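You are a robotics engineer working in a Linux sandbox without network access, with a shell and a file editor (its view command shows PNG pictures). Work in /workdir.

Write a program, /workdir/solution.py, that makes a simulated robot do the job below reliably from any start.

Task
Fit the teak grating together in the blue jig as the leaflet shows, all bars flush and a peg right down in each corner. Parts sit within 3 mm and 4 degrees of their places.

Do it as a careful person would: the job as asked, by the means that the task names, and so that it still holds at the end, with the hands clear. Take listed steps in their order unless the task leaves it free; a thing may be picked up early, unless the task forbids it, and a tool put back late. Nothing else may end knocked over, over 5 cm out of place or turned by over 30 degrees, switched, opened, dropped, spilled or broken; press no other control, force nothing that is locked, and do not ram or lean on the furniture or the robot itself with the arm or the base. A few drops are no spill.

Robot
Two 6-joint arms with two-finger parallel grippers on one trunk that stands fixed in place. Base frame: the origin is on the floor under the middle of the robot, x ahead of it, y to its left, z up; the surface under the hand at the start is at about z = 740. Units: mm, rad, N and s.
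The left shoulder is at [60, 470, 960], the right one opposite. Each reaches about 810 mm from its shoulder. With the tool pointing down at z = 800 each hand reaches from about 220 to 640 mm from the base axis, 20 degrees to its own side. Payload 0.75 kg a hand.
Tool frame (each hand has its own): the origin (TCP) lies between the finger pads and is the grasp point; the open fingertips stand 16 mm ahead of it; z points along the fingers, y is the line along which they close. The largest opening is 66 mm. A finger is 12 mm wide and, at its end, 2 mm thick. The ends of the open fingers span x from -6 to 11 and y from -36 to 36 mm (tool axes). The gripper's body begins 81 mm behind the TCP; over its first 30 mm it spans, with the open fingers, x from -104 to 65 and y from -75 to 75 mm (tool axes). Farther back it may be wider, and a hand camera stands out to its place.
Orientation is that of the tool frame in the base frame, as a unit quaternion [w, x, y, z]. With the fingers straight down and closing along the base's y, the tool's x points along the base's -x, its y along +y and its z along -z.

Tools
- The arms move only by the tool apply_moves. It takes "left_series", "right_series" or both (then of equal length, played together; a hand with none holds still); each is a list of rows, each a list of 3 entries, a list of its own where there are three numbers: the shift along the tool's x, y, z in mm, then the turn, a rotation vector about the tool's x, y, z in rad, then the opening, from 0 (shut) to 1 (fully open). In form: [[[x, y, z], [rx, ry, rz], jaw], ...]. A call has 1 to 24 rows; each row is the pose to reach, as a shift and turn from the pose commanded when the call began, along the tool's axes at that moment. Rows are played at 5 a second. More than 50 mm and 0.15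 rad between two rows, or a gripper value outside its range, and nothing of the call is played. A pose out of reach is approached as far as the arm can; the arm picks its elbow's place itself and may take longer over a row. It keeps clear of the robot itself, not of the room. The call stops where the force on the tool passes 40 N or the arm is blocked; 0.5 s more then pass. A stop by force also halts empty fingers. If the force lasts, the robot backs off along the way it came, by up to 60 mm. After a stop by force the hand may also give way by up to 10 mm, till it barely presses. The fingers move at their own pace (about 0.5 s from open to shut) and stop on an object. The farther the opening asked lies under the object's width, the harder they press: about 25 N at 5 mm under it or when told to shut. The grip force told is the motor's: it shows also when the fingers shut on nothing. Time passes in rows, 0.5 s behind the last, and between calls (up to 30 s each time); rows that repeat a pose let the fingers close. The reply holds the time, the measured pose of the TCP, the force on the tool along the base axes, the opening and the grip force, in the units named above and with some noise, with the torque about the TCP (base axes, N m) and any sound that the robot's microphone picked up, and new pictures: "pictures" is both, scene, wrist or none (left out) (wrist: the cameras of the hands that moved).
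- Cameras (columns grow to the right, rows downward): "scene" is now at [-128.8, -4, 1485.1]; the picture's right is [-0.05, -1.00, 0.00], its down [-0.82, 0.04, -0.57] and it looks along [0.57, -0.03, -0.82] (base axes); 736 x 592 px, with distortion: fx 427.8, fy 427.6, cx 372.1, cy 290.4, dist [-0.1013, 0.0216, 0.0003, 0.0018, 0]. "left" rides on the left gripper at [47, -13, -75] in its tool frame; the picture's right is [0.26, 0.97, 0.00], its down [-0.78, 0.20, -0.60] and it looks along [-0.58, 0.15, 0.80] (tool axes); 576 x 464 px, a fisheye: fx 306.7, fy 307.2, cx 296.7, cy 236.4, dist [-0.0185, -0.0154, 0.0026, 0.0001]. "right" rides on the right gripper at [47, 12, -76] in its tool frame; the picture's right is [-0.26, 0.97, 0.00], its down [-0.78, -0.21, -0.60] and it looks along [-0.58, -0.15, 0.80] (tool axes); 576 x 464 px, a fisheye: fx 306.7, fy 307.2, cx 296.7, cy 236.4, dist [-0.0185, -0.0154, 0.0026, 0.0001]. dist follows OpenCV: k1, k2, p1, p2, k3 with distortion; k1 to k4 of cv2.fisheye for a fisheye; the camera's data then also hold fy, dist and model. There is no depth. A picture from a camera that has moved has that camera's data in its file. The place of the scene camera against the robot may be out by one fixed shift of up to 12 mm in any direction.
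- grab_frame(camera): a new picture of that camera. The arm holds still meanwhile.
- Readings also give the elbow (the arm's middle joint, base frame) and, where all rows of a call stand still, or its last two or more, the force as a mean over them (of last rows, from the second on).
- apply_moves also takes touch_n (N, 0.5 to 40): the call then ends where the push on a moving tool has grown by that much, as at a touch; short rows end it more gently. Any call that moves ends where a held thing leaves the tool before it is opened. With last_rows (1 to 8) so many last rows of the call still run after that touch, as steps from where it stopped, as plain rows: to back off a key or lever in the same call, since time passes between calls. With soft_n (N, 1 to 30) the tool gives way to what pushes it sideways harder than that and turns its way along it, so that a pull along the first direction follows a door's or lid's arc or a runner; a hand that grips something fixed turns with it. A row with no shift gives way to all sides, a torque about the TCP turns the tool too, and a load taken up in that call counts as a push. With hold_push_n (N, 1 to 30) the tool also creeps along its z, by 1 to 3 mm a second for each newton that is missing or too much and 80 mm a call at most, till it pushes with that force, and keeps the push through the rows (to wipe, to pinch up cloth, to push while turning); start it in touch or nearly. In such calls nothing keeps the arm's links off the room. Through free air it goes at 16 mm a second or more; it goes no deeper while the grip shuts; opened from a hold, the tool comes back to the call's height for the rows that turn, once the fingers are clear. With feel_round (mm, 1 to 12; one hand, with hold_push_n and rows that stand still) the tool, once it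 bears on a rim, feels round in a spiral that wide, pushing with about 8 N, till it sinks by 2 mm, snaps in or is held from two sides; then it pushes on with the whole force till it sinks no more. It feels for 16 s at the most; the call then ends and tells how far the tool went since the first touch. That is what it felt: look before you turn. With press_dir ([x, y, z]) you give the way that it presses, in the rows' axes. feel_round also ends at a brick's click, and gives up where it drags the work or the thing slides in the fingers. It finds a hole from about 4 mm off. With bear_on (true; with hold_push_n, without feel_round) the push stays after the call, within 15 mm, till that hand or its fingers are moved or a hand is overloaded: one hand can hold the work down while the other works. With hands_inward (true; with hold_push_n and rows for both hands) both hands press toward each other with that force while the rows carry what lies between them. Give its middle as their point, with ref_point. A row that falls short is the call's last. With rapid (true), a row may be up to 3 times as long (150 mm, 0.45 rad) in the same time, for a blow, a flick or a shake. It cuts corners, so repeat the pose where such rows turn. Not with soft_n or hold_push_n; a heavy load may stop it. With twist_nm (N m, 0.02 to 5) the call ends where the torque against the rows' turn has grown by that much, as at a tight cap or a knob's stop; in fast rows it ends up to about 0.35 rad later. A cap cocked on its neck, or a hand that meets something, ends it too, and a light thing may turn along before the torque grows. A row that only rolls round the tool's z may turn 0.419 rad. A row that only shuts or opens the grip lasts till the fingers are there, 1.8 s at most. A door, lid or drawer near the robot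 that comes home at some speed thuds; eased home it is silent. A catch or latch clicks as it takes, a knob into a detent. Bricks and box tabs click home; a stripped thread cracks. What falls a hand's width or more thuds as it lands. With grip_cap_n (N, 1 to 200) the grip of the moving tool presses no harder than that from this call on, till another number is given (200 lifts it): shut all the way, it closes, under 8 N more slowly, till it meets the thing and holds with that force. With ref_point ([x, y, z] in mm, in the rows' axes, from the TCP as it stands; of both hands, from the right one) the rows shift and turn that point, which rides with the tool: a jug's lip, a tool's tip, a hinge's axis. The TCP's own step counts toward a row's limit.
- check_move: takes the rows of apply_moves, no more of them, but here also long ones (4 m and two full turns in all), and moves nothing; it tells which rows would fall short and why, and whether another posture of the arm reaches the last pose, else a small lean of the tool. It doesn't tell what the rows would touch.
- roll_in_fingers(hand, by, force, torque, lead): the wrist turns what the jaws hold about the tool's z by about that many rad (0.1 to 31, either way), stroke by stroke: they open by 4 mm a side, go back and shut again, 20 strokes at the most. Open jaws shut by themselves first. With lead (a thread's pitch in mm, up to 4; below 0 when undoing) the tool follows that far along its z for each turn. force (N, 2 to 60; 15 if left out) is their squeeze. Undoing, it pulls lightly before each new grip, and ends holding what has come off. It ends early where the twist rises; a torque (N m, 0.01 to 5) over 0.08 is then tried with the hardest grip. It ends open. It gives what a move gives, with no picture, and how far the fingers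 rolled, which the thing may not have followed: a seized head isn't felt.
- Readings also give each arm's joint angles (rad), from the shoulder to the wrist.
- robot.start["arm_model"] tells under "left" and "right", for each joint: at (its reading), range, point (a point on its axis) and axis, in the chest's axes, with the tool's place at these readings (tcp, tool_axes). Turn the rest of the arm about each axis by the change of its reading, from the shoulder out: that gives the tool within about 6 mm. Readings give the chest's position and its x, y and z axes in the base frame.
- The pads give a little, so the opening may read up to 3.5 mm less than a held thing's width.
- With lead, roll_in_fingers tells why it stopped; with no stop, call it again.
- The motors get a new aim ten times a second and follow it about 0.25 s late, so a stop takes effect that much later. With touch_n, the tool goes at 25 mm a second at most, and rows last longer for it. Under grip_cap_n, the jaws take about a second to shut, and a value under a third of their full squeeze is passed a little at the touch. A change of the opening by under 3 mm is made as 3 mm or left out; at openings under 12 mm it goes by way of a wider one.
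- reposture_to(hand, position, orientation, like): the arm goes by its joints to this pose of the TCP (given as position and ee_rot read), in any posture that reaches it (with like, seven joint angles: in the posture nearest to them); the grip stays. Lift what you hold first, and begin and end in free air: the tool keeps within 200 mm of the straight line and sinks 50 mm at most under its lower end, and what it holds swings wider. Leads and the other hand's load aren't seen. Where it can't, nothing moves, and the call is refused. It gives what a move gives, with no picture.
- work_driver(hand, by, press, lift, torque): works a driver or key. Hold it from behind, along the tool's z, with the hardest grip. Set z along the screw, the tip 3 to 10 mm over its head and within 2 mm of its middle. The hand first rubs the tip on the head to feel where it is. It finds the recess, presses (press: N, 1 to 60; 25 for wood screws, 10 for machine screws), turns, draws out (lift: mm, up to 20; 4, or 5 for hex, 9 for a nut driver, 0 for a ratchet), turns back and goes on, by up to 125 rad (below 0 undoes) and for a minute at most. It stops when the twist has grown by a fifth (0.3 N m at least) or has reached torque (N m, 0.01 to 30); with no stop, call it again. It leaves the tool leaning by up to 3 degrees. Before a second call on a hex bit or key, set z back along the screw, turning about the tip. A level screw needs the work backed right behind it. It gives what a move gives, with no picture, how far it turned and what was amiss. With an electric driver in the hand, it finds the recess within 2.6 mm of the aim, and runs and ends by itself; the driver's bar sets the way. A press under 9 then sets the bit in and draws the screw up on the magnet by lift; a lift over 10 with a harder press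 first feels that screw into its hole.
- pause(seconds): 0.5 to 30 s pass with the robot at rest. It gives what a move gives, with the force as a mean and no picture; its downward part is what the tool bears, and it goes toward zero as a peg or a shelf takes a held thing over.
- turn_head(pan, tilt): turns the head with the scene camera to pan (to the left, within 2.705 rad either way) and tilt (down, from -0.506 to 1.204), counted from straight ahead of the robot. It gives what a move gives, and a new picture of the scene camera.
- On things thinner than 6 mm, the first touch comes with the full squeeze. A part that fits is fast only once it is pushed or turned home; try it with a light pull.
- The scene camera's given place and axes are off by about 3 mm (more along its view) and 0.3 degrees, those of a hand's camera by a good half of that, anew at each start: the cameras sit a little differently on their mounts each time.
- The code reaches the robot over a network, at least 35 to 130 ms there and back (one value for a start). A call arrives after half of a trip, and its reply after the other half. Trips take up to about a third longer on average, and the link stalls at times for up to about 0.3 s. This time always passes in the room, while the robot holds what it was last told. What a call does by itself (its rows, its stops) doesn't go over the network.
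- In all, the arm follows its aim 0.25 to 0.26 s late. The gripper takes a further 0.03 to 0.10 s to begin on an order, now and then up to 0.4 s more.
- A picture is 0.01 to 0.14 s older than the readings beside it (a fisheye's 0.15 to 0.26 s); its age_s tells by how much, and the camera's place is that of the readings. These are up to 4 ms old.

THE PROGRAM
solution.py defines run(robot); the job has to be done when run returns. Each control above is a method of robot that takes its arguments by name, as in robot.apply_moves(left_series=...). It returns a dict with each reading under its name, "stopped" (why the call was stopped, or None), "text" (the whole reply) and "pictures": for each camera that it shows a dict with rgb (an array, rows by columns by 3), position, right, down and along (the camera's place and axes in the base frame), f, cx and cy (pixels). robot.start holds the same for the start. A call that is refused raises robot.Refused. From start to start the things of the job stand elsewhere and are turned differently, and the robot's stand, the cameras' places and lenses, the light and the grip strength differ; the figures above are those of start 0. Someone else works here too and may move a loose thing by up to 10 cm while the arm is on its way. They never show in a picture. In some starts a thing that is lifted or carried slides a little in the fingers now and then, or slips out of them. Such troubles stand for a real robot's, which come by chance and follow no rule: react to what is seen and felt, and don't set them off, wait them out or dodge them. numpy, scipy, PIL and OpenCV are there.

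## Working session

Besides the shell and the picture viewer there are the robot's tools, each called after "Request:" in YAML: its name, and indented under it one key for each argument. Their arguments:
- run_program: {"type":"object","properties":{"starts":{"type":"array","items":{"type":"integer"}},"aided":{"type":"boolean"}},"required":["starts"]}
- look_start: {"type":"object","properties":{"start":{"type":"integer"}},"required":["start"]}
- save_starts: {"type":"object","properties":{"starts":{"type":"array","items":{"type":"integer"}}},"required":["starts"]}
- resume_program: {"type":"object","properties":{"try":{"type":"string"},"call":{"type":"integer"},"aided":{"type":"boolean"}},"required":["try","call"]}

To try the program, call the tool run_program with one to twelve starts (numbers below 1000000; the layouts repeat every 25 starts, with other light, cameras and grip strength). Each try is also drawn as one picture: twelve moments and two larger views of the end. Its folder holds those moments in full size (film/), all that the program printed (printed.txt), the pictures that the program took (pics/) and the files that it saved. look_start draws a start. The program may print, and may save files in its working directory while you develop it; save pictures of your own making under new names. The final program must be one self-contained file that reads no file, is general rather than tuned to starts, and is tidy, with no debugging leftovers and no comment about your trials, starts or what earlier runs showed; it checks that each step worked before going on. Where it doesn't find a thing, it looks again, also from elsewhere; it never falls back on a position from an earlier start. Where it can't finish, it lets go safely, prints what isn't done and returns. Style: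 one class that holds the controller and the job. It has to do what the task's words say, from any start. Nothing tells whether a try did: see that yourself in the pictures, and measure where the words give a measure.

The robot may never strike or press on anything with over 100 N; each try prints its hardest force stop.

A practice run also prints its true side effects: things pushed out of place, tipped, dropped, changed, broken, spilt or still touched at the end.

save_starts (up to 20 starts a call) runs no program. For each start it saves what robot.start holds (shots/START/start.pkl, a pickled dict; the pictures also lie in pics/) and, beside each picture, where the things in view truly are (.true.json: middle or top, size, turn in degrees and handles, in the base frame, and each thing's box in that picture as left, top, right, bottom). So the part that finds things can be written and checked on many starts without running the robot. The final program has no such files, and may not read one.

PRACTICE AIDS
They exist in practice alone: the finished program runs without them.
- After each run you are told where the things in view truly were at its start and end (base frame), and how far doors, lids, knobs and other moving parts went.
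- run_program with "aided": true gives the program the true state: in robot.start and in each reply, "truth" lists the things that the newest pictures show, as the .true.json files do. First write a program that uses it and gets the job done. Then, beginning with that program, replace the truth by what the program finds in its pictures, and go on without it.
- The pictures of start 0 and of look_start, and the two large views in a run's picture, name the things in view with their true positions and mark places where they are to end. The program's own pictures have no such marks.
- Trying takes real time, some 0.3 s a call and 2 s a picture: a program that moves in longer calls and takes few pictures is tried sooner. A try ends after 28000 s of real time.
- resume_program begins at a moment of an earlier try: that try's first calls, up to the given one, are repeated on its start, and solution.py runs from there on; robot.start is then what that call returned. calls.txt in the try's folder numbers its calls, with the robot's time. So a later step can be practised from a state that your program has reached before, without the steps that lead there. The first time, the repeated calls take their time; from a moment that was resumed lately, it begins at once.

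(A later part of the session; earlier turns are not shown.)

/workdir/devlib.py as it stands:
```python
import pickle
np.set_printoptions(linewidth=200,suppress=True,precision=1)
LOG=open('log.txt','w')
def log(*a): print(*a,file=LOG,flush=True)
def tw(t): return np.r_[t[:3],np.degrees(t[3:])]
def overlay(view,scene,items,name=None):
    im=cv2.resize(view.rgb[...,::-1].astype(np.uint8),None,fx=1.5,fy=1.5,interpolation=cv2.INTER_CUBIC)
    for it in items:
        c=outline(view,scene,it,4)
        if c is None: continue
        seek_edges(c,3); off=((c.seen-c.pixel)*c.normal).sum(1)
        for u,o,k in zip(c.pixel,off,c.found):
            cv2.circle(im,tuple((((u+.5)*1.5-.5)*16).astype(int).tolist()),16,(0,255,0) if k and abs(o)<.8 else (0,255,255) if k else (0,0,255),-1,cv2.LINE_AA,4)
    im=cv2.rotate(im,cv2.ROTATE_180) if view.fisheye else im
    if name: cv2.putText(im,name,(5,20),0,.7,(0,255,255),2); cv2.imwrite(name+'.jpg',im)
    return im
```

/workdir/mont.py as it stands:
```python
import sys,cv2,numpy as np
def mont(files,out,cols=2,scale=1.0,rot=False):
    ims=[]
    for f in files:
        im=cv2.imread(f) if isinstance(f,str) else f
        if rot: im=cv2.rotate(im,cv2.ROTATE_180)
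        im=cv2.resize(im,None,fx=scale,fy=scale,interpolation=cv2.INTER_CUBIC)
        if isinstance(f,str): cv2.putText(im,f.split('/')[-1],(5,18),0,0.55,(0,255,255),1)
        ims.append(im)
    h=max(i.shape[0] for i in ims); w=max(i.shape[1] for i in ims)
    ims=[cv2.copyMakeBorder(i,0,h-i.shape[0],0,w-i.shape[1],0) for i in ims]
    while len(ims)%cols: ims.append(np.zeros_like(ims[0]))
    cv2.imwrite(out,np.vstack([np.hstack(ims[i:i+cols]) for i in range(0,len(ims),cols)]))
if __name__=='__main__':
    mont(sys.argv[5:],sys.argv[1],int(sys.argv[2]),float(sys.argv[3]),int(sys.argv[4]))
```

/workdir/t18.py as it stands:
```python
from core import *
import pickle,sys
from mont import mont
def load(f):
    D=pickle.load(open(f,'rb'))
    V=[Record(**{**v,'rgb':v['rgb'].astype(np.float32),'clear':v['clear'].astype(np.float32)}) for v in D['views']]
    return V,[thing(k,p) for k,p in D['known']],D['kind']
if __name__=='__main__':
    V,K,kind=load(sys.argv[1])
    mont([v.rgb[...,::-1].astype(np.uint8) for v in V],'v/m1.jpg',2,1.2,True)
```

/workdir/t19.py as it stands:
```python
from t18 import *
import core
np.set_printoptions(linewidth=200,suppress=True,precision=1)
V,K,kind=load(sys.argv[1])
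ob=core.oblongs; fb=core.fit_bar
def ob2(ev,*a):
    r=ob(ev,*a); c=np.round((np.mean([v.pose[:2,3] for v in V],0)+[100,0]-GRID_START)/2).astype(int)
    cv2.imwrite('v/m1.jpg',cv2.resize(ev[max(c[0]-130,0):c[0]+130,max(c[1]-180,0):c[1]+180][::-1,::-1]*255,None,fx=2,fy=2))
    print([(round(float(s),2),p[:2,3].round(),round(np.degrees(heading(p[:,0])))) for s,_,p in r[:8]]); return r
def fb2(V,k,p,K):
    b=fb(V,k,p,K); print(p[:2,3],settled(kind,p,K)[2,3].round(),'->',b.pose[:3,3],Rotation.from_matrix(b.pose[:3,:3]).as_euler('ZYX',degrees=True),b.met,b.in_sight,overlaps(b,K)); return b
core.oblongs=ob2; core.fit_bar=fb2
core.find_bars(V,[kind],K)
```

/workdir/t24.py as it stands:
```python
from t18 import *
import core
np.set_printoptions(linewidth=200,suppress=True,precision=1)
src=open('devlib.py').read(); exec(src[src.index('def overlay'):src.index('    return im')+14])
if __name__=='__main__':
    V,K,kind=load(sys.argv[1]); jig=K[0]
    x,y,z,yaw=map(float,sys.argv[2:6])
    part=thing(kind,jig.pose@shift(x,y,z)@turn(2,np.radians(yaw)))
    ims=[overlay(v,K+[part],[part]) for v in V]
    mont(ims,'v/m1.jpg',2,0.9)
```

View /workdir/v/m2.jpg

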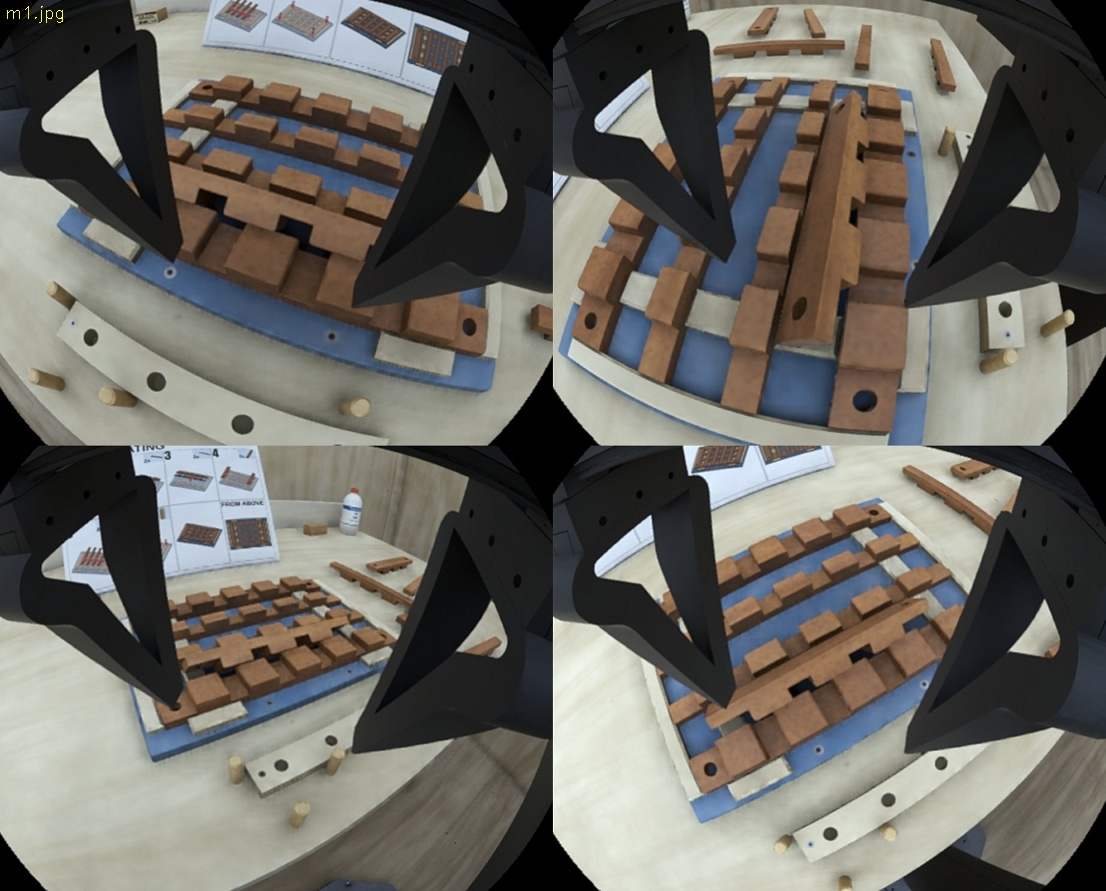

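```bash
cd /workdir; python t19.py runs/028_start50/round1.pkl 2>&1 | cut -c1-220;  python t24.py runs/028_start50/round1.pkl 40 81 42 0; python mont.py v/m2.jpg 1 0.7 0 v/m1.jpg
```

```text
[ WARN:0@7.710] global loadsave.cpp:1063 imwrite_ Unsupported depth image for selected encoder is fallbacked to CV_8U.
[(0.14, array([ 773., -237.]), 153), (0.14, array([ 774., -233.]), 156), (0.14, array([ 773., -237.]), 150), (0.13, array([ 776., -232.]), 159), (0.13, array([ 773., -240.]), 147)]
[ 772.7 -236.9] 740.0 -> [ 771.9 -238.6  749. ] [154.1  -0.   90. ] 18 76 False
[ 775.7 -232.3] 740.0 -> [ 775.5 -234.6  750. ] [ 158.7   -0.  -180. ] 7 44 False
[ 773.1 -240.3] 740.0 -> [ 774.8 -237.6  750. ] [147.1  -0.   -0. ] 11 81 False
```

View /workdir/v/m2.jpg

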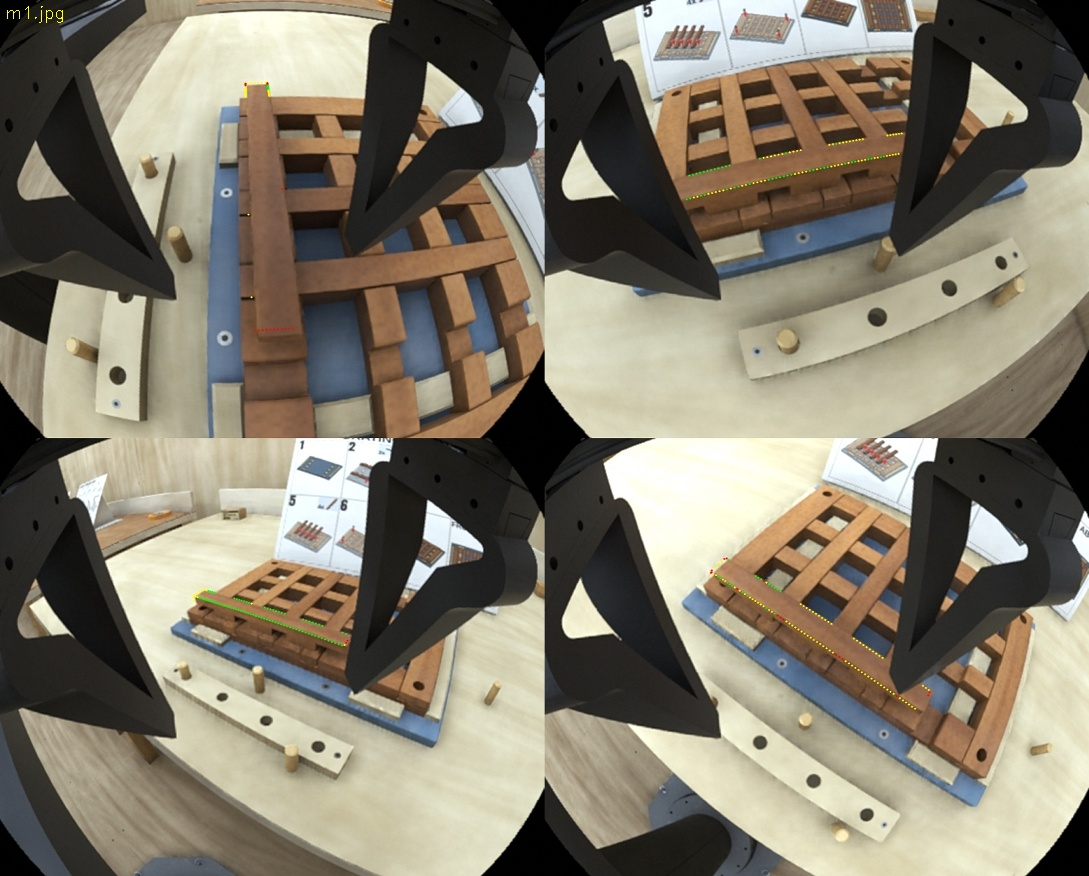

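```bash
cd /workdir && ls && wc -l src/*.py && cat src/f_job.py
```

```text
V.pkl
V2.pkl
ba.py
base.py
base2.py
build.py
cal.py
cam.py
core.py
dev1.py
dev2.py
dev3.py
dev4.py
dev5.py
devdrag.py
devlib.py
devprobe.py
devrun.py
devstress.py
ed.py
fing.py
kin.py
lay.py
lg.sh
log.txt
mont.py
pics
runs
shots
solution.py
src
src_019.bak
src_022.bak
src_026.bak
start0
t1.py
t10.py
t11.py
t12.py
t13.py
t14.py
t15.py
t16.py
t17.py
t18.py
t19.py
t2.py
t20.py
t21.py
t22.py
t23.py
t24.py
t25.py
t26.py
t27.py
t28.py
t29.py
t3.py
t4.py
t5.py
t6.py
t7.py
t8.py
t9.py
v
vis.py
  160 src/a_geom.py
   99 src/b_parts.py
  268 src/c_vision.py
  274 src/d_search.py
   77 src/d_zgrips.py
  214 src/e_arm.py
  564 src/f_job.py
 1656 total

    def overview(self):
        """The scene camera's picture with both arms out of the way."""
        for arm in self.arms:
            self.park(arm)
        return make_view(self.robot.grab_frame(camera="scene")["pictures"]["scene"])

    def survey(self):
        """Finds the jig and the bars from above, calibrates both arms and finds the pegs."""
        for arm in self.arms:
            arm.mount, _ = fit_mount(self.robot.start["pictures"][arm.name], arm.mount, arm.opening)
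            self.reset_command(arm)
        for head in HEAD_POSES:
            if head:
                self.robot.turn_head(pan=head[0], tilt=head[1])
            view = self.overview()
            self.jig = find_jig(view)
            if self.jig:
                break
        else:
            raise RuntimeError("the jig is nowhere to be seen")
        self.leaflet = [find_leaflet(view, self.jig)]
        self.loose = find_bars([view], [kind for kind, _ in leaflet_steps() if kind != "peg"], [self.jig])
        views = []
        for arm in self.arms:
            for ahead, aside, yaw, pitch, height in SURVEY:
                target = self.jig.pose[:3, 3] + [ahead, aside * arm.side, 0]
                pose = self.viewpoint(arm, target, yaw * arm.side, pitch, height)
                if pose is not None:
                    self.travel(arm, pose, picture=True)
                    views.append(self.sight_jig(arm))
            self.park(arm)
            if len(arm.sightings) < 3:
                raise RuntimeError(f"the {arm.name} hand's camera does not make out the jig")
        self.loose += find_pegs([view for view in views if view], self.scene())[:4]
        corners = np.concatenate([carry(item.pose, item.model.edges[:, 0]) for item in self.scene()])
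        self.area = corners[:, :2].min(0), corners[:, :2].max(0)

    def measure_load(self, arm, view, reaches):
        """Finds how the part lies between the jaws, whose faces it must be flat against."""
        part, tool, results = arm.held, self.tool(arm), []
        for slide, pivot in [(0, 0)] + list(product((0, -9, 9), (0, -0.07, 0.07, -0.15, 0.15, -0.3, 0.3))):
            part.pose = tool @ TIP @ shift(x=slide) @ turn(1, pivot) @ inverse(TIP) @ arm.grip
            free = freedom(part, GRIP_SPREAD * (0.25 if arm.measured and not results else 1), tool @ TIP)
            fit([view], self.scene(), [part], [free], COARSE if results else reaches)
            results.append((agreement(part) - 0.1 * bool(results), part.pose, part.met, part.in_sight))
            if results[-1][0] > 0.7 or part.in_sight < 12 and len(results) == 1:
                break
        _, part.pose, part.met, part.in_sight = max(results, key=lambda result: result[0])
        moved = to_twist(inverse(TIP) @ inverse(tool) @ part.pose @ inverse(arm.nominal) @ TIP)
        arm.grip = TIP @ from_twist(np.clip(moved, -JAW_PLAY, JAW_PLAY)) @ inverse(TIP) @ arm.nominal
        arm.measured = agreement(part) > 0.7

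    def look(self, arm, reaches=COARSE):
        """Updates the hand's pose, its load and the loose parts near it from one picture."""
        view = self.hand_view(arm)
        if arm.held:
            self.measure_load(arm, view, reaches)
        near = [item for item in self.scene() if item is not arm.held and
                np.linalg.norm(item.pose[:3, 3] - view.pose[:3, 3])
                < 200 + np.linalg.norm(item.model.slabs[0, 0])]
        loose = [item for item in near if any(item is part for part in self.loose)]
        calibrated, best = self.camera_model(arm, arm.q)(arm.errors), None
        poses = [item.pose for item in loose]
        for start, steps in ((view.pose, reaches), (calibrated, COARSE), (calibrated, MEDIUM), (view.pose, FINE)):
            view.pose = start
            for item, pose in zip(loose, poses):
                item.pose = pose
            if arm.held:
                arm.held.pose = start @ inverse(arm.mount) @ arm.grip
            fit([view], self.scene(), near, [self.camera_freedom(arm, view)]
                + [resting(item, 6, 0.05) for item in loose], steps)
            share = sum(item.met for item in near) / (1 + sum(item.in_sight for item in near))
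            if not best or share > best[0]:
                best = share, view.pose, [dict(vars(item)) for item in near]
            if share > 0.7:
                break
        share, view.pose, states = best
        for item, state in zip(near, states):
            vars(item).update(state)
        for item, pose in zip(loose, poses):
            if agreement(item) < 0.45:
                item.pose = pose
        if share > 0.4:
            arm.correction = view.pose @ inverse(calibrated)
        view.pose = self.tool(arm) @ arm.mount
        if arm.held:
            arm.held.pose = self.tool(arm) @ arm.grip
        return view

    def look_round(self, arm, point, angles):
        """Pictures of a spot from several sides."""
        self.park(self.other(arm))
        arm.jaw, views = FULL_OPENING, []
        for angle in angles:
            pose = self.viewpoint(arm, np.r_[point[:2], TABLE], *angle)
            if pose is not None:
                self.travel(arm, pose, picture=True)
                views.append(self.look(arm))
        return views

    def search(self, kind, place):
        """Looks for missing parts of a kind: from above, then closely, ever farther from the last seen."""
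        above, spots = self.overview(), [self.last_seen]
        for part in [part for part in self.loose if part.kind != "peg" and part.pose[2, 3] < TABLE + 16]:
            if agreement(refine([above], self.scene(part), resting(thing(part.kind, part.pose), 6, 0.04),
                                (4, 3, 3))) < 0.3:
                self.forget(part)
        if kind != "peg":
            bars = find_bars([above], [kind] * self.missing(kind), self.scene())
            spots = [bar.pose[:2, 3] for bar in bars] + spots
        raster = product(*(np.linspace(low, high, int((high - low) / 170) + 2) for low, high in zip(*self.area)))
        for spot in spots + sorted(raster, key=lambda point: np.linalg.norm(point - self.last_seen)):
            views = self.look_round(self.arms[int(spot[1] < 0)], spot, CLOSE_VIEWS)
            guesses = [self.measure(thing(kind, shift(z=z) @ place), views) for z in (0, 6, 12)]
            found = [max(guesses, key=agreement)]
            if agreement(found[0]) < 0.75:
                found = (find_pegs(views, self.scene())[:self.missing(kind)] if kind == "peg" else
                         find_bars(views, [kind] * self.missing(kind), self.scene()))
            self.loose += found
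            if found:
                return found
        return []

    def measure(self, part, views):
        """Fits a part that rests about where it is thought to."""
        free = freedom(part, [2, 2, 4, 0.03, 0.03, 0.02], shift(*part.pose[:3, 3]))
        return refine(views, self.scene(part), free, MEDIUM)

    def forget(self, part):
        self.loose = [other for other in self.loose if other is not part]

    def lose(self, part):
        """Marks the part as one that has to be looked for."""
        self.last_seen = part.pose[:2, 3]
        self.forget(part)

    def to_do(self, kind):
        return [step for step, _ in leaflet_steps()[len(self.fitted):]].count(kind)

    def missing(self, kind):
        """How many parts of the kind are neither fitted nor known to lie somewhere."""
        return self.to_do(kind) - [part.kind for part in self.loose].count(kind)

    # ------------------------------------------------------------------------ planning

    def strain(self, arm, pose, boxes, openings, leeway=0):
        """A cost for putting the tool there, and the opening that leaves the fingers most room.

        The cost is infinite if the pose is out of reach or the hand would collide.
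        """
        q = true_backward(arm.side, pose, arm.errors)
        if pose[2, 2] > -0.5 or slack(q) < 0:
            return np.inf, None
        reach = min(slack(q), slack(true_backward(arm.side, shift(z=40) @ pose, arm.errors)))
        fingers, opening = max((gaps(carry(pose, finger_points(opening)), boxes).min() + leeway, opening)
                               for opening in openings)
        if reach < 0 or fingers < 0.6 or (body := gaps(carry(pose, HAND_BODY), boxes).min() + leeway) < 6:
            return np.inf, None
        shortfalls = 1 - np.array([reach / 0.12, reach / 0.03, q[4] / 0.55, fingers / 4, body / 15])
        return np.maximum(shortfalls, 0) @ [4, 0 if leeway else 8, 10, 2.5, 3] + 0.3 * abs(q[5]), opening

    def approach(self, arm, hold, part, pose, leans=(0.0,), slant=0.72):
        """The easiest use of a grip on the part if it lay at that pose, or at one like it.

        slant is the steepest that the line between the jaws may be, before any lean is added.
        """
        likes = [like for like in likenesses(part.kind)
                 if abs((pose @ like @ hold.pose)[2, 1]) < (0.2 if part.kind == "peg" else slant)
                 and (pose @ like @ hold.pose)[2, 2] < -0.5]
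        boxes = likes and self.obstacles(part) + boxes_of([thing(part.kind, pose)])
        best = Record(cost=np.inf)
        for lean, like in product(leans, likes):
            if 16 * abs(lean) >= best.cost or abs(lean) * hold.width > 10.5:
                break
            tool = like @ leaning(hold, lean)
            cost, opening = self.strain(arm, pose @ tool, boxes, hold.openings, hold.leeway)
            if cost + 16 * abs(lean) < best.cost:
                best = Record(cost=cost + 16 * abs(lean), like=like, tool=tool, opening=opening)
        return best

    def clearings(self, part):
        """Level frames on the bare table: the roomiest for each arm, range and heading."""
        boxes, (low, high), planes = self.obstacles(part), self.area, []
        spine = np.linspace(-1, 1, 15)[:, None] * [part.model.half.max(), 0, 0]
        for arm, distance, yaw in product(self.arms, (370, 470, 570), np.arange(4) * np.pi / 4):
            options = [shift(*shoulder(arm.side)[:2], TABLE) @ turn(2, -arm.side * bearing) @ shift(distance)
                       @ turn(2, yaw) for bearing in np.arange(-0.2, 1.3, 0.03)]
            points = np.array([carry(option, spine) for option in options])
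            room = gaps(points.reshape(-1, 3) + [0, 0, 5], boxes, TABLE - 70).reshape(len(options), -1).min(1)
            room *= ((points[..., :2] > low) & (points[..., :2] < high)).all((1, 2))
            if room.max() > 30:
                planes.append(options[room.argmax()])
        return planes

    def resting_places(self, part):
        """Free places to set the part down for another grip or the other hand.

        Each is the pose in which it is let go and the pose in which it then lies.
        """
        kind, planes, rolled = part.kind, self.clearings(part), roll_of(part)
        if kind == "peg":
            spots = [self.jig.pose @ shift(x, 168, PLATE + PEG_LENGTH / 2) for x in (0, 50, -50)]
            spots += [plane @ shift(z=PEG_RADIUS) @ turn(1, np.pi / 2) for plane in planes]
            spots += [plane @ shift(z=PEG_LENGTH / 2) for plane in planes[::4]]
        else:
            planes += [plane for length, plane in self.vacated if length == part.model.half[0]]
            tops = ([shift(0, y, PLATE + 8) for y in (50, 0)] if kind.startswith("long") else
                    [shift(x, 81, PLATE + BAR_HEIGHT) for x in (0, 40, -40)])
            spots = [lying(kind, plane, roll) for roll in {0, rolled}
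                     for plane in [self.jig.pose @ top for top in tops] + planes]
        places = [(spot, spot) for spot in spots]
        for roll, plane, yaw in product(range(rolled), planes, (0, np.pi)):
            plane = plane @ turn(2, yaw)
            places.append((tipping(kind, plane, roll), lying(kind, plane, roll)))
        others = boxes_of(item for item in self.loose if item is not part)
        skin = cage(-part.model.half, part.model.half, 10)
        return [place for place in places if gaps(carry(place[1], skin), others, -np.inf).min() > 8]

    @staticmethod
    def present_hold(arm):
        """The grip as it has turned out; the part may be let go a little above where it is to rest."""
        return Record(**{**vars(arm.hold), "pose": inverse(arm.grip), "leeway": 3})

    def plan(self, part, place, arm=None):
        """The first leg of the cheapest way to the part's place, maybe by resting places.

        With an arm given, that leg uses the grip in which this arm now holds the part.
        """
        holds = list(product(self.arms, grips_for(part.kind, range(roll_of(part) + 1))))
        if arm:
            holds.append((arm, self.present_hold(arm)))
        effort = np.array([hold.cost for _, hold in holds])

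        def costs(pose, slant=0.72):
            return np.array([self.approach(*option, part, pose, slant=slant).cost for option in holds])
        if arm:
            taking = np.r_[np.full(len(holds) - 1, np.inf), 0]
        else:
            taking = effort + [self.approach(*option, part, part.pose, option[1].leans).cost for option in holds]
        places = [(shift(z=FREE_FALL * (part.kind == "peg")) @ place, place)]
        giving, onward = [costs(places[0][0])], [0.0]
        if 8 < (taking + giving[0]).min() and np.isfinite(taking.min()):
            places += self.resting_places(part)
            retaking = [costs(rest) for _, rest in places]
            sideways = np.array([abs(hold.pose[0, 1]) < 0.5 for _, hold in holds])
            giving += [again if release is rest else np.where(sideways, costs(release, 0.85), np.inf)
                       for (release, rest), again in zip(places[1:], retaking[1:])]
            legs = np.array([(effort + again + giving).min(1) + 4 for again in retaking])
            onward = np.r_[0, legs[1:, 0]]
            for _ in range(2):
                onward = np.minimum(onward, (legs + onward).min(1))
        total = taking + np.array(giving) + np.array(onward)[:, None]
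        goal, option = np.unravel_index(total.argmin(), total.shape)
        return Record(cost=total.min(), part=part, arm=holds[option][0], hold=holds[option][1],
                      release=places[goal][0], rest=places[goal][1], final=goal == 0)

    def plan_drag(self, part):
        """Arm, tool pose and step that best slide the part to a nearer and roomier spot.
< truncated lines 336-339 >
...les(part), part.model.half, []
        skin = carry(part.pose, cage(-half, half, 10))
        skin[:, 2] = np.maximum(skin[:, 2], skin[:, 2].min() + 4)
        top = part.pose[:3, 3] + [0, 0, abs(part.pose[2, :3]) @ np.where(half < 20, half, 0)]
        for bearing, length in product(np.arange(12) * np.pi / 6, (30, 60)):
            way = turn(2, heading(part.pose[:, half.argmax()]) + bearing)[:3, 0]
            rooms = [gaps(skin + way * distance, boxes, -np.inf) for distance in np.linspace(0, length, 9)]
            squeeze = min(rooms[0].min(), 2) - min(np.min(rooms), 2)
            for arm, pitch in product(self.arms, (0.2, 0.6, 0.8, 0.95)):
                outward, hook = (top - shoulder(arm.side))[:2], pitch > 0.7
                if hook and (abs(np.sin(bearing)) < 0.9 or way[:2] @ unit(outward) > -0.8):
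                    continue
                point = top - way * (half[1] + 7 if hook else half[1] / 2)
                pose = shift(*point) @ hand_down(heading(outward), pitch) @ inverse(TIP_CORNER)
                cost = sum(self.strain(arm, shift(*way * distance) @ pose, boxes, [0])[0] for distance in (0, length))
                cost += max(np.linalg.norm(outward + way[:2] * length) - 560, 0) / 4
                cost += 2 * pitch + squeeze - np.minimum(rooms[-1], 25).mean()
                options.append(Record(cost=cost, arm=arm, pose=pose, step=way * length))
        return min(options, key=lambda option: option.cost, default=Record(cost=np.inf))

    # ------------------------------------------------------------------------ handling

    def set_jaw(self, arm, opening, **how):
        arm.jaw = opening
        self.play(arm, [arm.command], **how)

    def glide(self, arm, goal, **how):
        """Moves along a straight line."""
        start = self.tool(arm)
        twist = to_twist(inverse(start) @ goal)
        steps = int(np.linalg.norm(twist[:3]) / 14) + 1
        return self.follow(arm, [self.joints_for(arm, start @ from_twist(twist * (k + 1) / steps))
                                 for k in range(steps)], **how)

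    def miss(self, arm, goal, points):
        """How far the points (tool frame) would miss sideways if the shoulder now lowered them."""
        wanted, q = carry(goal, points), arm.q.copy()
        lever = np.linalg.norm((wanted.mean(0) - shoulder(arm.side))[:2])
        for _ in range(3):
            error = carry(self.tool(arm, q), points) - wanted
            q[1] += error[:, 2].mean() / lever
        return np.linalg.norm(error * [1, 1, 0.3], axis=1).max()

    def aim(self, arm, goal, points, height, tolerance, tries):
        """Sets the arm so that the shoulder alone will lower the tool by height to the goal."""
        target = self.joints_for(arm, goal)
        lever = np.linalg.norm((goal[:3, 3] - shoulder(arm.side))[:2])
        target[1] -= height / lever
        for _ in range(tries):
            above = (carry(self.tool(arm), points) - carry(goal, points))[:, 2].mean()
            if 1 < above < height + 4 and self.miss(arm, goal, points) < tolerance:
                return
            level = abs(arm.q[1] - target[1]) * lever < 0.55 * height
            self.follow(arm, [np.where([0, level, 0, 0, 0, 0], arm.q, target)], picture=True)

    def lower(self, arm, depth):
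        """Lowers the tool by the shoulder alone."""
        lever = np.linalg.norm((self.tool(arm)[:3, 3] - shoulder(arm.side))[:2])
        command = arm.q + resting_lag(arm.q)
        command[1] = arm.q[1] + friction_lag(arm.q)[1, 1] + arm.lag[1, 1] + depth / lever
        self.play(arm, np.linspace(arm.command, command, 3)[1:])

    def push(self, arm, depth, **how):
        """Presses down; the soft arm turns a command slanted toward its shoulder into an upright force."""
        tool = self.tool(arm)
        inward = unit((shoulder(arm.side) - tool[:3, 3]) * [1, 1, 0])
        self.glide(arm, shift(*depth * (0.4 * inward - [0, 0, 1])) @ tool, learn=False, **how)

    def take(self, plan):
        """Picks the part up and measures how it sits in the hand."""
        arm, part, hold = plan.arm, plan.part, plan.hold
        way, tips = self.approach(arm, hold, part, part.pose, hold.leans), TIP[None, :3, 3]
        arm.jaw = FULL_OPENING
        self.travel(arm, shift(z=50) @ part.pose @ way.tool, picture=True)
        self.look(arm)
        self.check_seen(part)
        arm.jaw = way.opening
        self.glide(arm, shift(z=20) @ part.pose @ way.tool, picture=True)
        self.look(arm, FINE)
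        self.check_seen(part)
        goal = part.pose @ way.tool
        self.aim(arm, shift(z=9) @ goal, tips, 7, 1.5, 4)
        self.glide(arm, shift(z=1) @ goal)
        for _ in range(3):
            error = difference(self.tool(arm) @ TIP, goal @ TIP)
            if np.linalg.norm(error[:2]) < 2 and error[2] < 1.2:
                break
            self.follow(arm, [np.where([0, error[2] < 1.2, 0, 0, 0, 0], arm.q, self.joints_for(arm, goal))])
        self.set_jaw(arm, 0)
        if abs(arm.opening - hold.width) > 3.5:
            raise RuntimeError("the fingers did not shut on it")
        part.pose = part.pose @ way.like
        found = to_twist(inverse(TIP) @ inverse(self.tool(arm)) @ part.pose @ hold.pose @ TIP)
        arm.held, arm.hold, arm.origin, arm.nominal = part, hold, part.pose, inverse(hold.pose)
        arm.measured = False
        arm.grip = TIP @ from_twist(found * [1, 0, 1, 0, 1, 0]) @ inverse(TIP) @ arm.nominal
        self.glide(arm, shift(z=40) @ self.tool(arm), picture=True)
        self.look(arm)

    def drag(self, plan, part):
        """Slides a part along under the shut fingers."""
        arm, tips = plan.arm, TIP_CORNER[None, :3, 3]
        self.park(self.other(arm))
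        arm.jaw, start = FULL_OPENING, part.pose[:3, 3]
        self.travel(arm, shift(z=35) @ plan.pose, picture=True)
        self.look(arm)
        self.check_seen(part)
        arm.jaw, pose = 0, shift(*part.pose[:3, 3] - start) @ plan.pose
        self.glide(arm, shift(z=12) @ pose)
        self.aim(arm, pose, tips, 7, 1.5, 4)
        self.lower(arm, (self.tool(arm) - pose)[2, 3] + DRAG_PRESS)
        self.follow(arm, [self.joints_for(arm, shift(*share * plan.step - [0, 0, DRAG_PRESS]) @ pose)
                          for share in np.linspace(0, 1, 13)[1:]], learn=False)
        part.pose = shift(*plan.step) @ part.pose
        self.withdraw(arm)
        self.reset_command(arm)

    def check_seen(self, part):
        if part.in_sight > 15 and agreement(part) < 0.45:
            raise RuntimeError("it is not where it was")

    def seat(self, arm, place, depth, offset):
        """One attempt to lower the held part by depth into its place; how high it then stands."""
        part = arm.held

        def goal():
            return shift(*offset, depth) @ place @ inverse(arm.grip)

        def points():
            return carry(arm.grip, ends(part.kind))

        def heights():
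            return (carry(self.tool(arm), points()) - carry(place, ends(part.kind)))[:, 2]
        self.aim(arm, shift(z=7) @ goal(), points(), 5, 2.0, 2)
        for _ in range(3):
            self.look(arm, MEDIUM)
            self.aim(arm, goal(), points(), 4.5, 1.0, 4)
            if self.miss(arm, goal(), points()) < 1.2:
                break
        self.note("aimed", arm, place)
        self.lower(arm, heights().mean() - depth + 3)
        self.note("lower", arm, place)
        if depth and heights().max() > depth - 3:
            self.push(arm, 5 if part.kind == "peg" else 8, picture=True)
            self.note("push ", arm, place)
        if depth and heights().mean() < depth - 2:
            sideways = (self.tool(arm) @ arm.grip - place)[:2, 3] / 2
            self.glide(arm, shift(*sideways, 0 if part.kind == "peg" else -5) @ place @ inverse(arm.grip),
                       learn=False, picture=True)
            self.note("glide", arm, place)
        arm.measured = False
        self.look(arm, MEDIUM)
        self.note("down ", arm, place)
        self.reset_command(arm)
        return heights().max()

    def put(self, arm, release, rest, depth=0):
        """Steers the held part to where it is let go; its place guides it for the last depth."""
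        part = arm.held
        for series in SEAT_OFFSETS if depth else SEAT_OFFSETS[:1]:
            if series is not SEAT_OFFSETS[0]:
                self.show_load(arm)
            way = self.approach(arm, self.present_hold(arm), part, release, slant=0.85)
            if not np.isfinite(way.cost):
                raise RuntimeError("it sits badly in the hand")
            if self.land(arm, release @ way.like, depth, series):
                break
        else:
            raise RuntimeError("it would not go down")
        arm.held, part.pose, tool = None, rest, self.tool(arm)
        on_edge = abs(tool[2, 1]) > 0.5
        self.set_jaw(arm, min(arm.hold.openings) if on_edge else way.opening)
        if on_edge:  # the upper finger draws it over
            self.glide(arm, shift(*30 * unit(tool[:2, 1]) * -np.sign(tool[2, 1])) @ tool)
        self.withdraw(arm)

    def land(self, arm, place, depth, offsets):
        """Carries the held part to its place and tries to seat it with one offset after another."""
        outward = unit((place[:3, 3] - shoulder(arm.side))[:2])
        self.travel(arm, shift(z=depth + 25) @ place @ inverse(arm.grip), picture=True)
        arm.measured = False
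        self.look(arm)
        for out, aside in offsets:
            if self.seat(arm, place, depth, out * outward + aside * outward[::-1] * [-1, 1]) < max(depth - 4, 4):
                return True
            self.glide(arm, shift(z=depth + 14) @ place @ inverse(arm.grip), picture=True)
        return False

    def show_load(self, arm):
        """Measures the held part over the bare table, against which its whole outline shows."""
        _, _, height, *hand = stance(arm.side, self.tool(arm))
        self.travel(arm, from_stance(arm.side, 0, 330, height + 30, *hand), picture=True)
        arm.measured = False
        self.look(arm)

    def withdraw(self, arm):
        self.glide(arm, shift(z=20) @ self.tool(arm))
        arm.jaw = FULL_OPENING
        self.glide(arm, shift(z=25) @ self.tool(arm), picture=True)

    def let_go(self, arm):
        """Sets down what the hand still holds, if need be on whatever is below, and lifts the hand clear."""
        part = arm.held
        if part:
            try:
                spot = min([arm.origin] + [rest for release, rest in self.resting_places(part) if release is rest],
                           key=lambda rest: self.approach(arm, self.present_hold(arm), part, rest).cost)
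                self.put(arm, spot, spot)
            except RuntimeError:
                if arm.held:
                    skin = carry(part.pose, cage(-part.model.half, part.model.half, 5))
                    room = (skin[:, 2] - surface(self.scene(part), skin[:, :2])).min()
                    arm.held = None
                    self.glide(arm, shift(z=-room) @ self.tool(arm))
            self.lose(part)
        if arm.jaw < FULL_OPENING:
            self.set_jaw(arm, min(max(arm.opening + 8, arm.jaw), FULL_OPENING))
            self.withdraw(arm)

    def note(self, *args):
        pass

    # ------------------------------------------------------------------------ the steps

    def bring(self, plan, place):
        """Carries out one leg of a plan."""
        arm, part = plan.arm, plan.part
        self.park(self.other(arm))
        self.take(plan)
        if part.kind != "peg" and arm.origin[2, 3] < TABLE + 16:
            plane = shift(*arm.origin[:2, 3], TABLE) @ turn(2, heading(arm.origin[:2, 0]))
            self.vacated.append((part.model.half[0], plane))
        plan = self.plan(part, place, arm)
        if not np.isfinite(plan.cost):
            raise RuntimeError("it sits badly in the hand")
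        guided = ENGAGEMENT[part.kind] - FREE_FALL * (part.kind == "peg")
        self.put(arm, plan.release, plan.rest, guided * plan.final)
        views = self.look_round(arm, plan.rest[:3, 3], CLOSE_VIEWS[:2])
        part.pose = plan.rest
        self.measure(part, views)
        self.note("left ", arm, plan.rest, part)
        if agreement(part) < 0.7:
            raise RuntimeError("it does not lie as it was put")

    def install(self, kind, place):
        """Fits a part of the kind into that place; False if that could not be done."""
        parts, lost = [], False
        for _ in range(MOST_TRIES):
            part = None
            try:
                for arm in self.arms:
                    self.let_go(arm)
                if self.missing(kind) and (lost or self.missing(kind) == self.to_do(kind)):
                    parts, lost = self.search(kind, place), False
                parts = ([part for part in parts if any(part is other for other in self.loose)]
                         or [part for part in self.loose if part.kind == kind])
                if not parts:
                    return False
                part = min(parts, key=lambda option: distance_from(option, place))
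                if distance_from(part, place) > TOLERANCE:
                    plan = min((self.plan(part, place) for part in parts), key=lambda option: option.cost)
                    parts = [part := plan.part]
                    if np.isfinite(plan.cost):
                        self.bring(plan, place)
                    elif np.isfinite((plan := self.plan_drag(part)).cost):
                        self.drag(plan, part)
                        raise RuntimeError("no grip could take it, so it was slid aside")
                    else:
                        print(f"{kind}: out of reach")
                        return False
                if distance_from(part, place) <= TOLERANCE:
                    part.pose = place
                    self.forget(part)
                    self.fitted.append(part)
                    return True
            except (RuntimeError, self.robot.Refused) as trouble:
                print(f"{kind}: {trouble}")
                lost = True
                if part and not any(arm.held for arm in self.arms):
                    self.lose(part)
        return False

    def run(self):
        steps = leaflet_steps()
        try:
            self.survey()
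            self.last_seen = self.jig.pose[:2, 3] - [170, 0]
            for kind, place in steps:
                if not self.install(kind, self.jig.pose @ place):
                    break
            for arm in self.arms:
                self.let_go(arm)
            for arm in self.arms:
                self.park(arm)
        except (RuntimeError, self.robot.Refused) as trouble:
            print(f"Stopped: {trouble}")
        undone = [kind for kind, _ in steps[len(self.fitted):]]
        print("Not fitted: " + ", ".join(undone) if undone else "The grating is together.")


def run(robot):
    GratingJob(robot).run()
```

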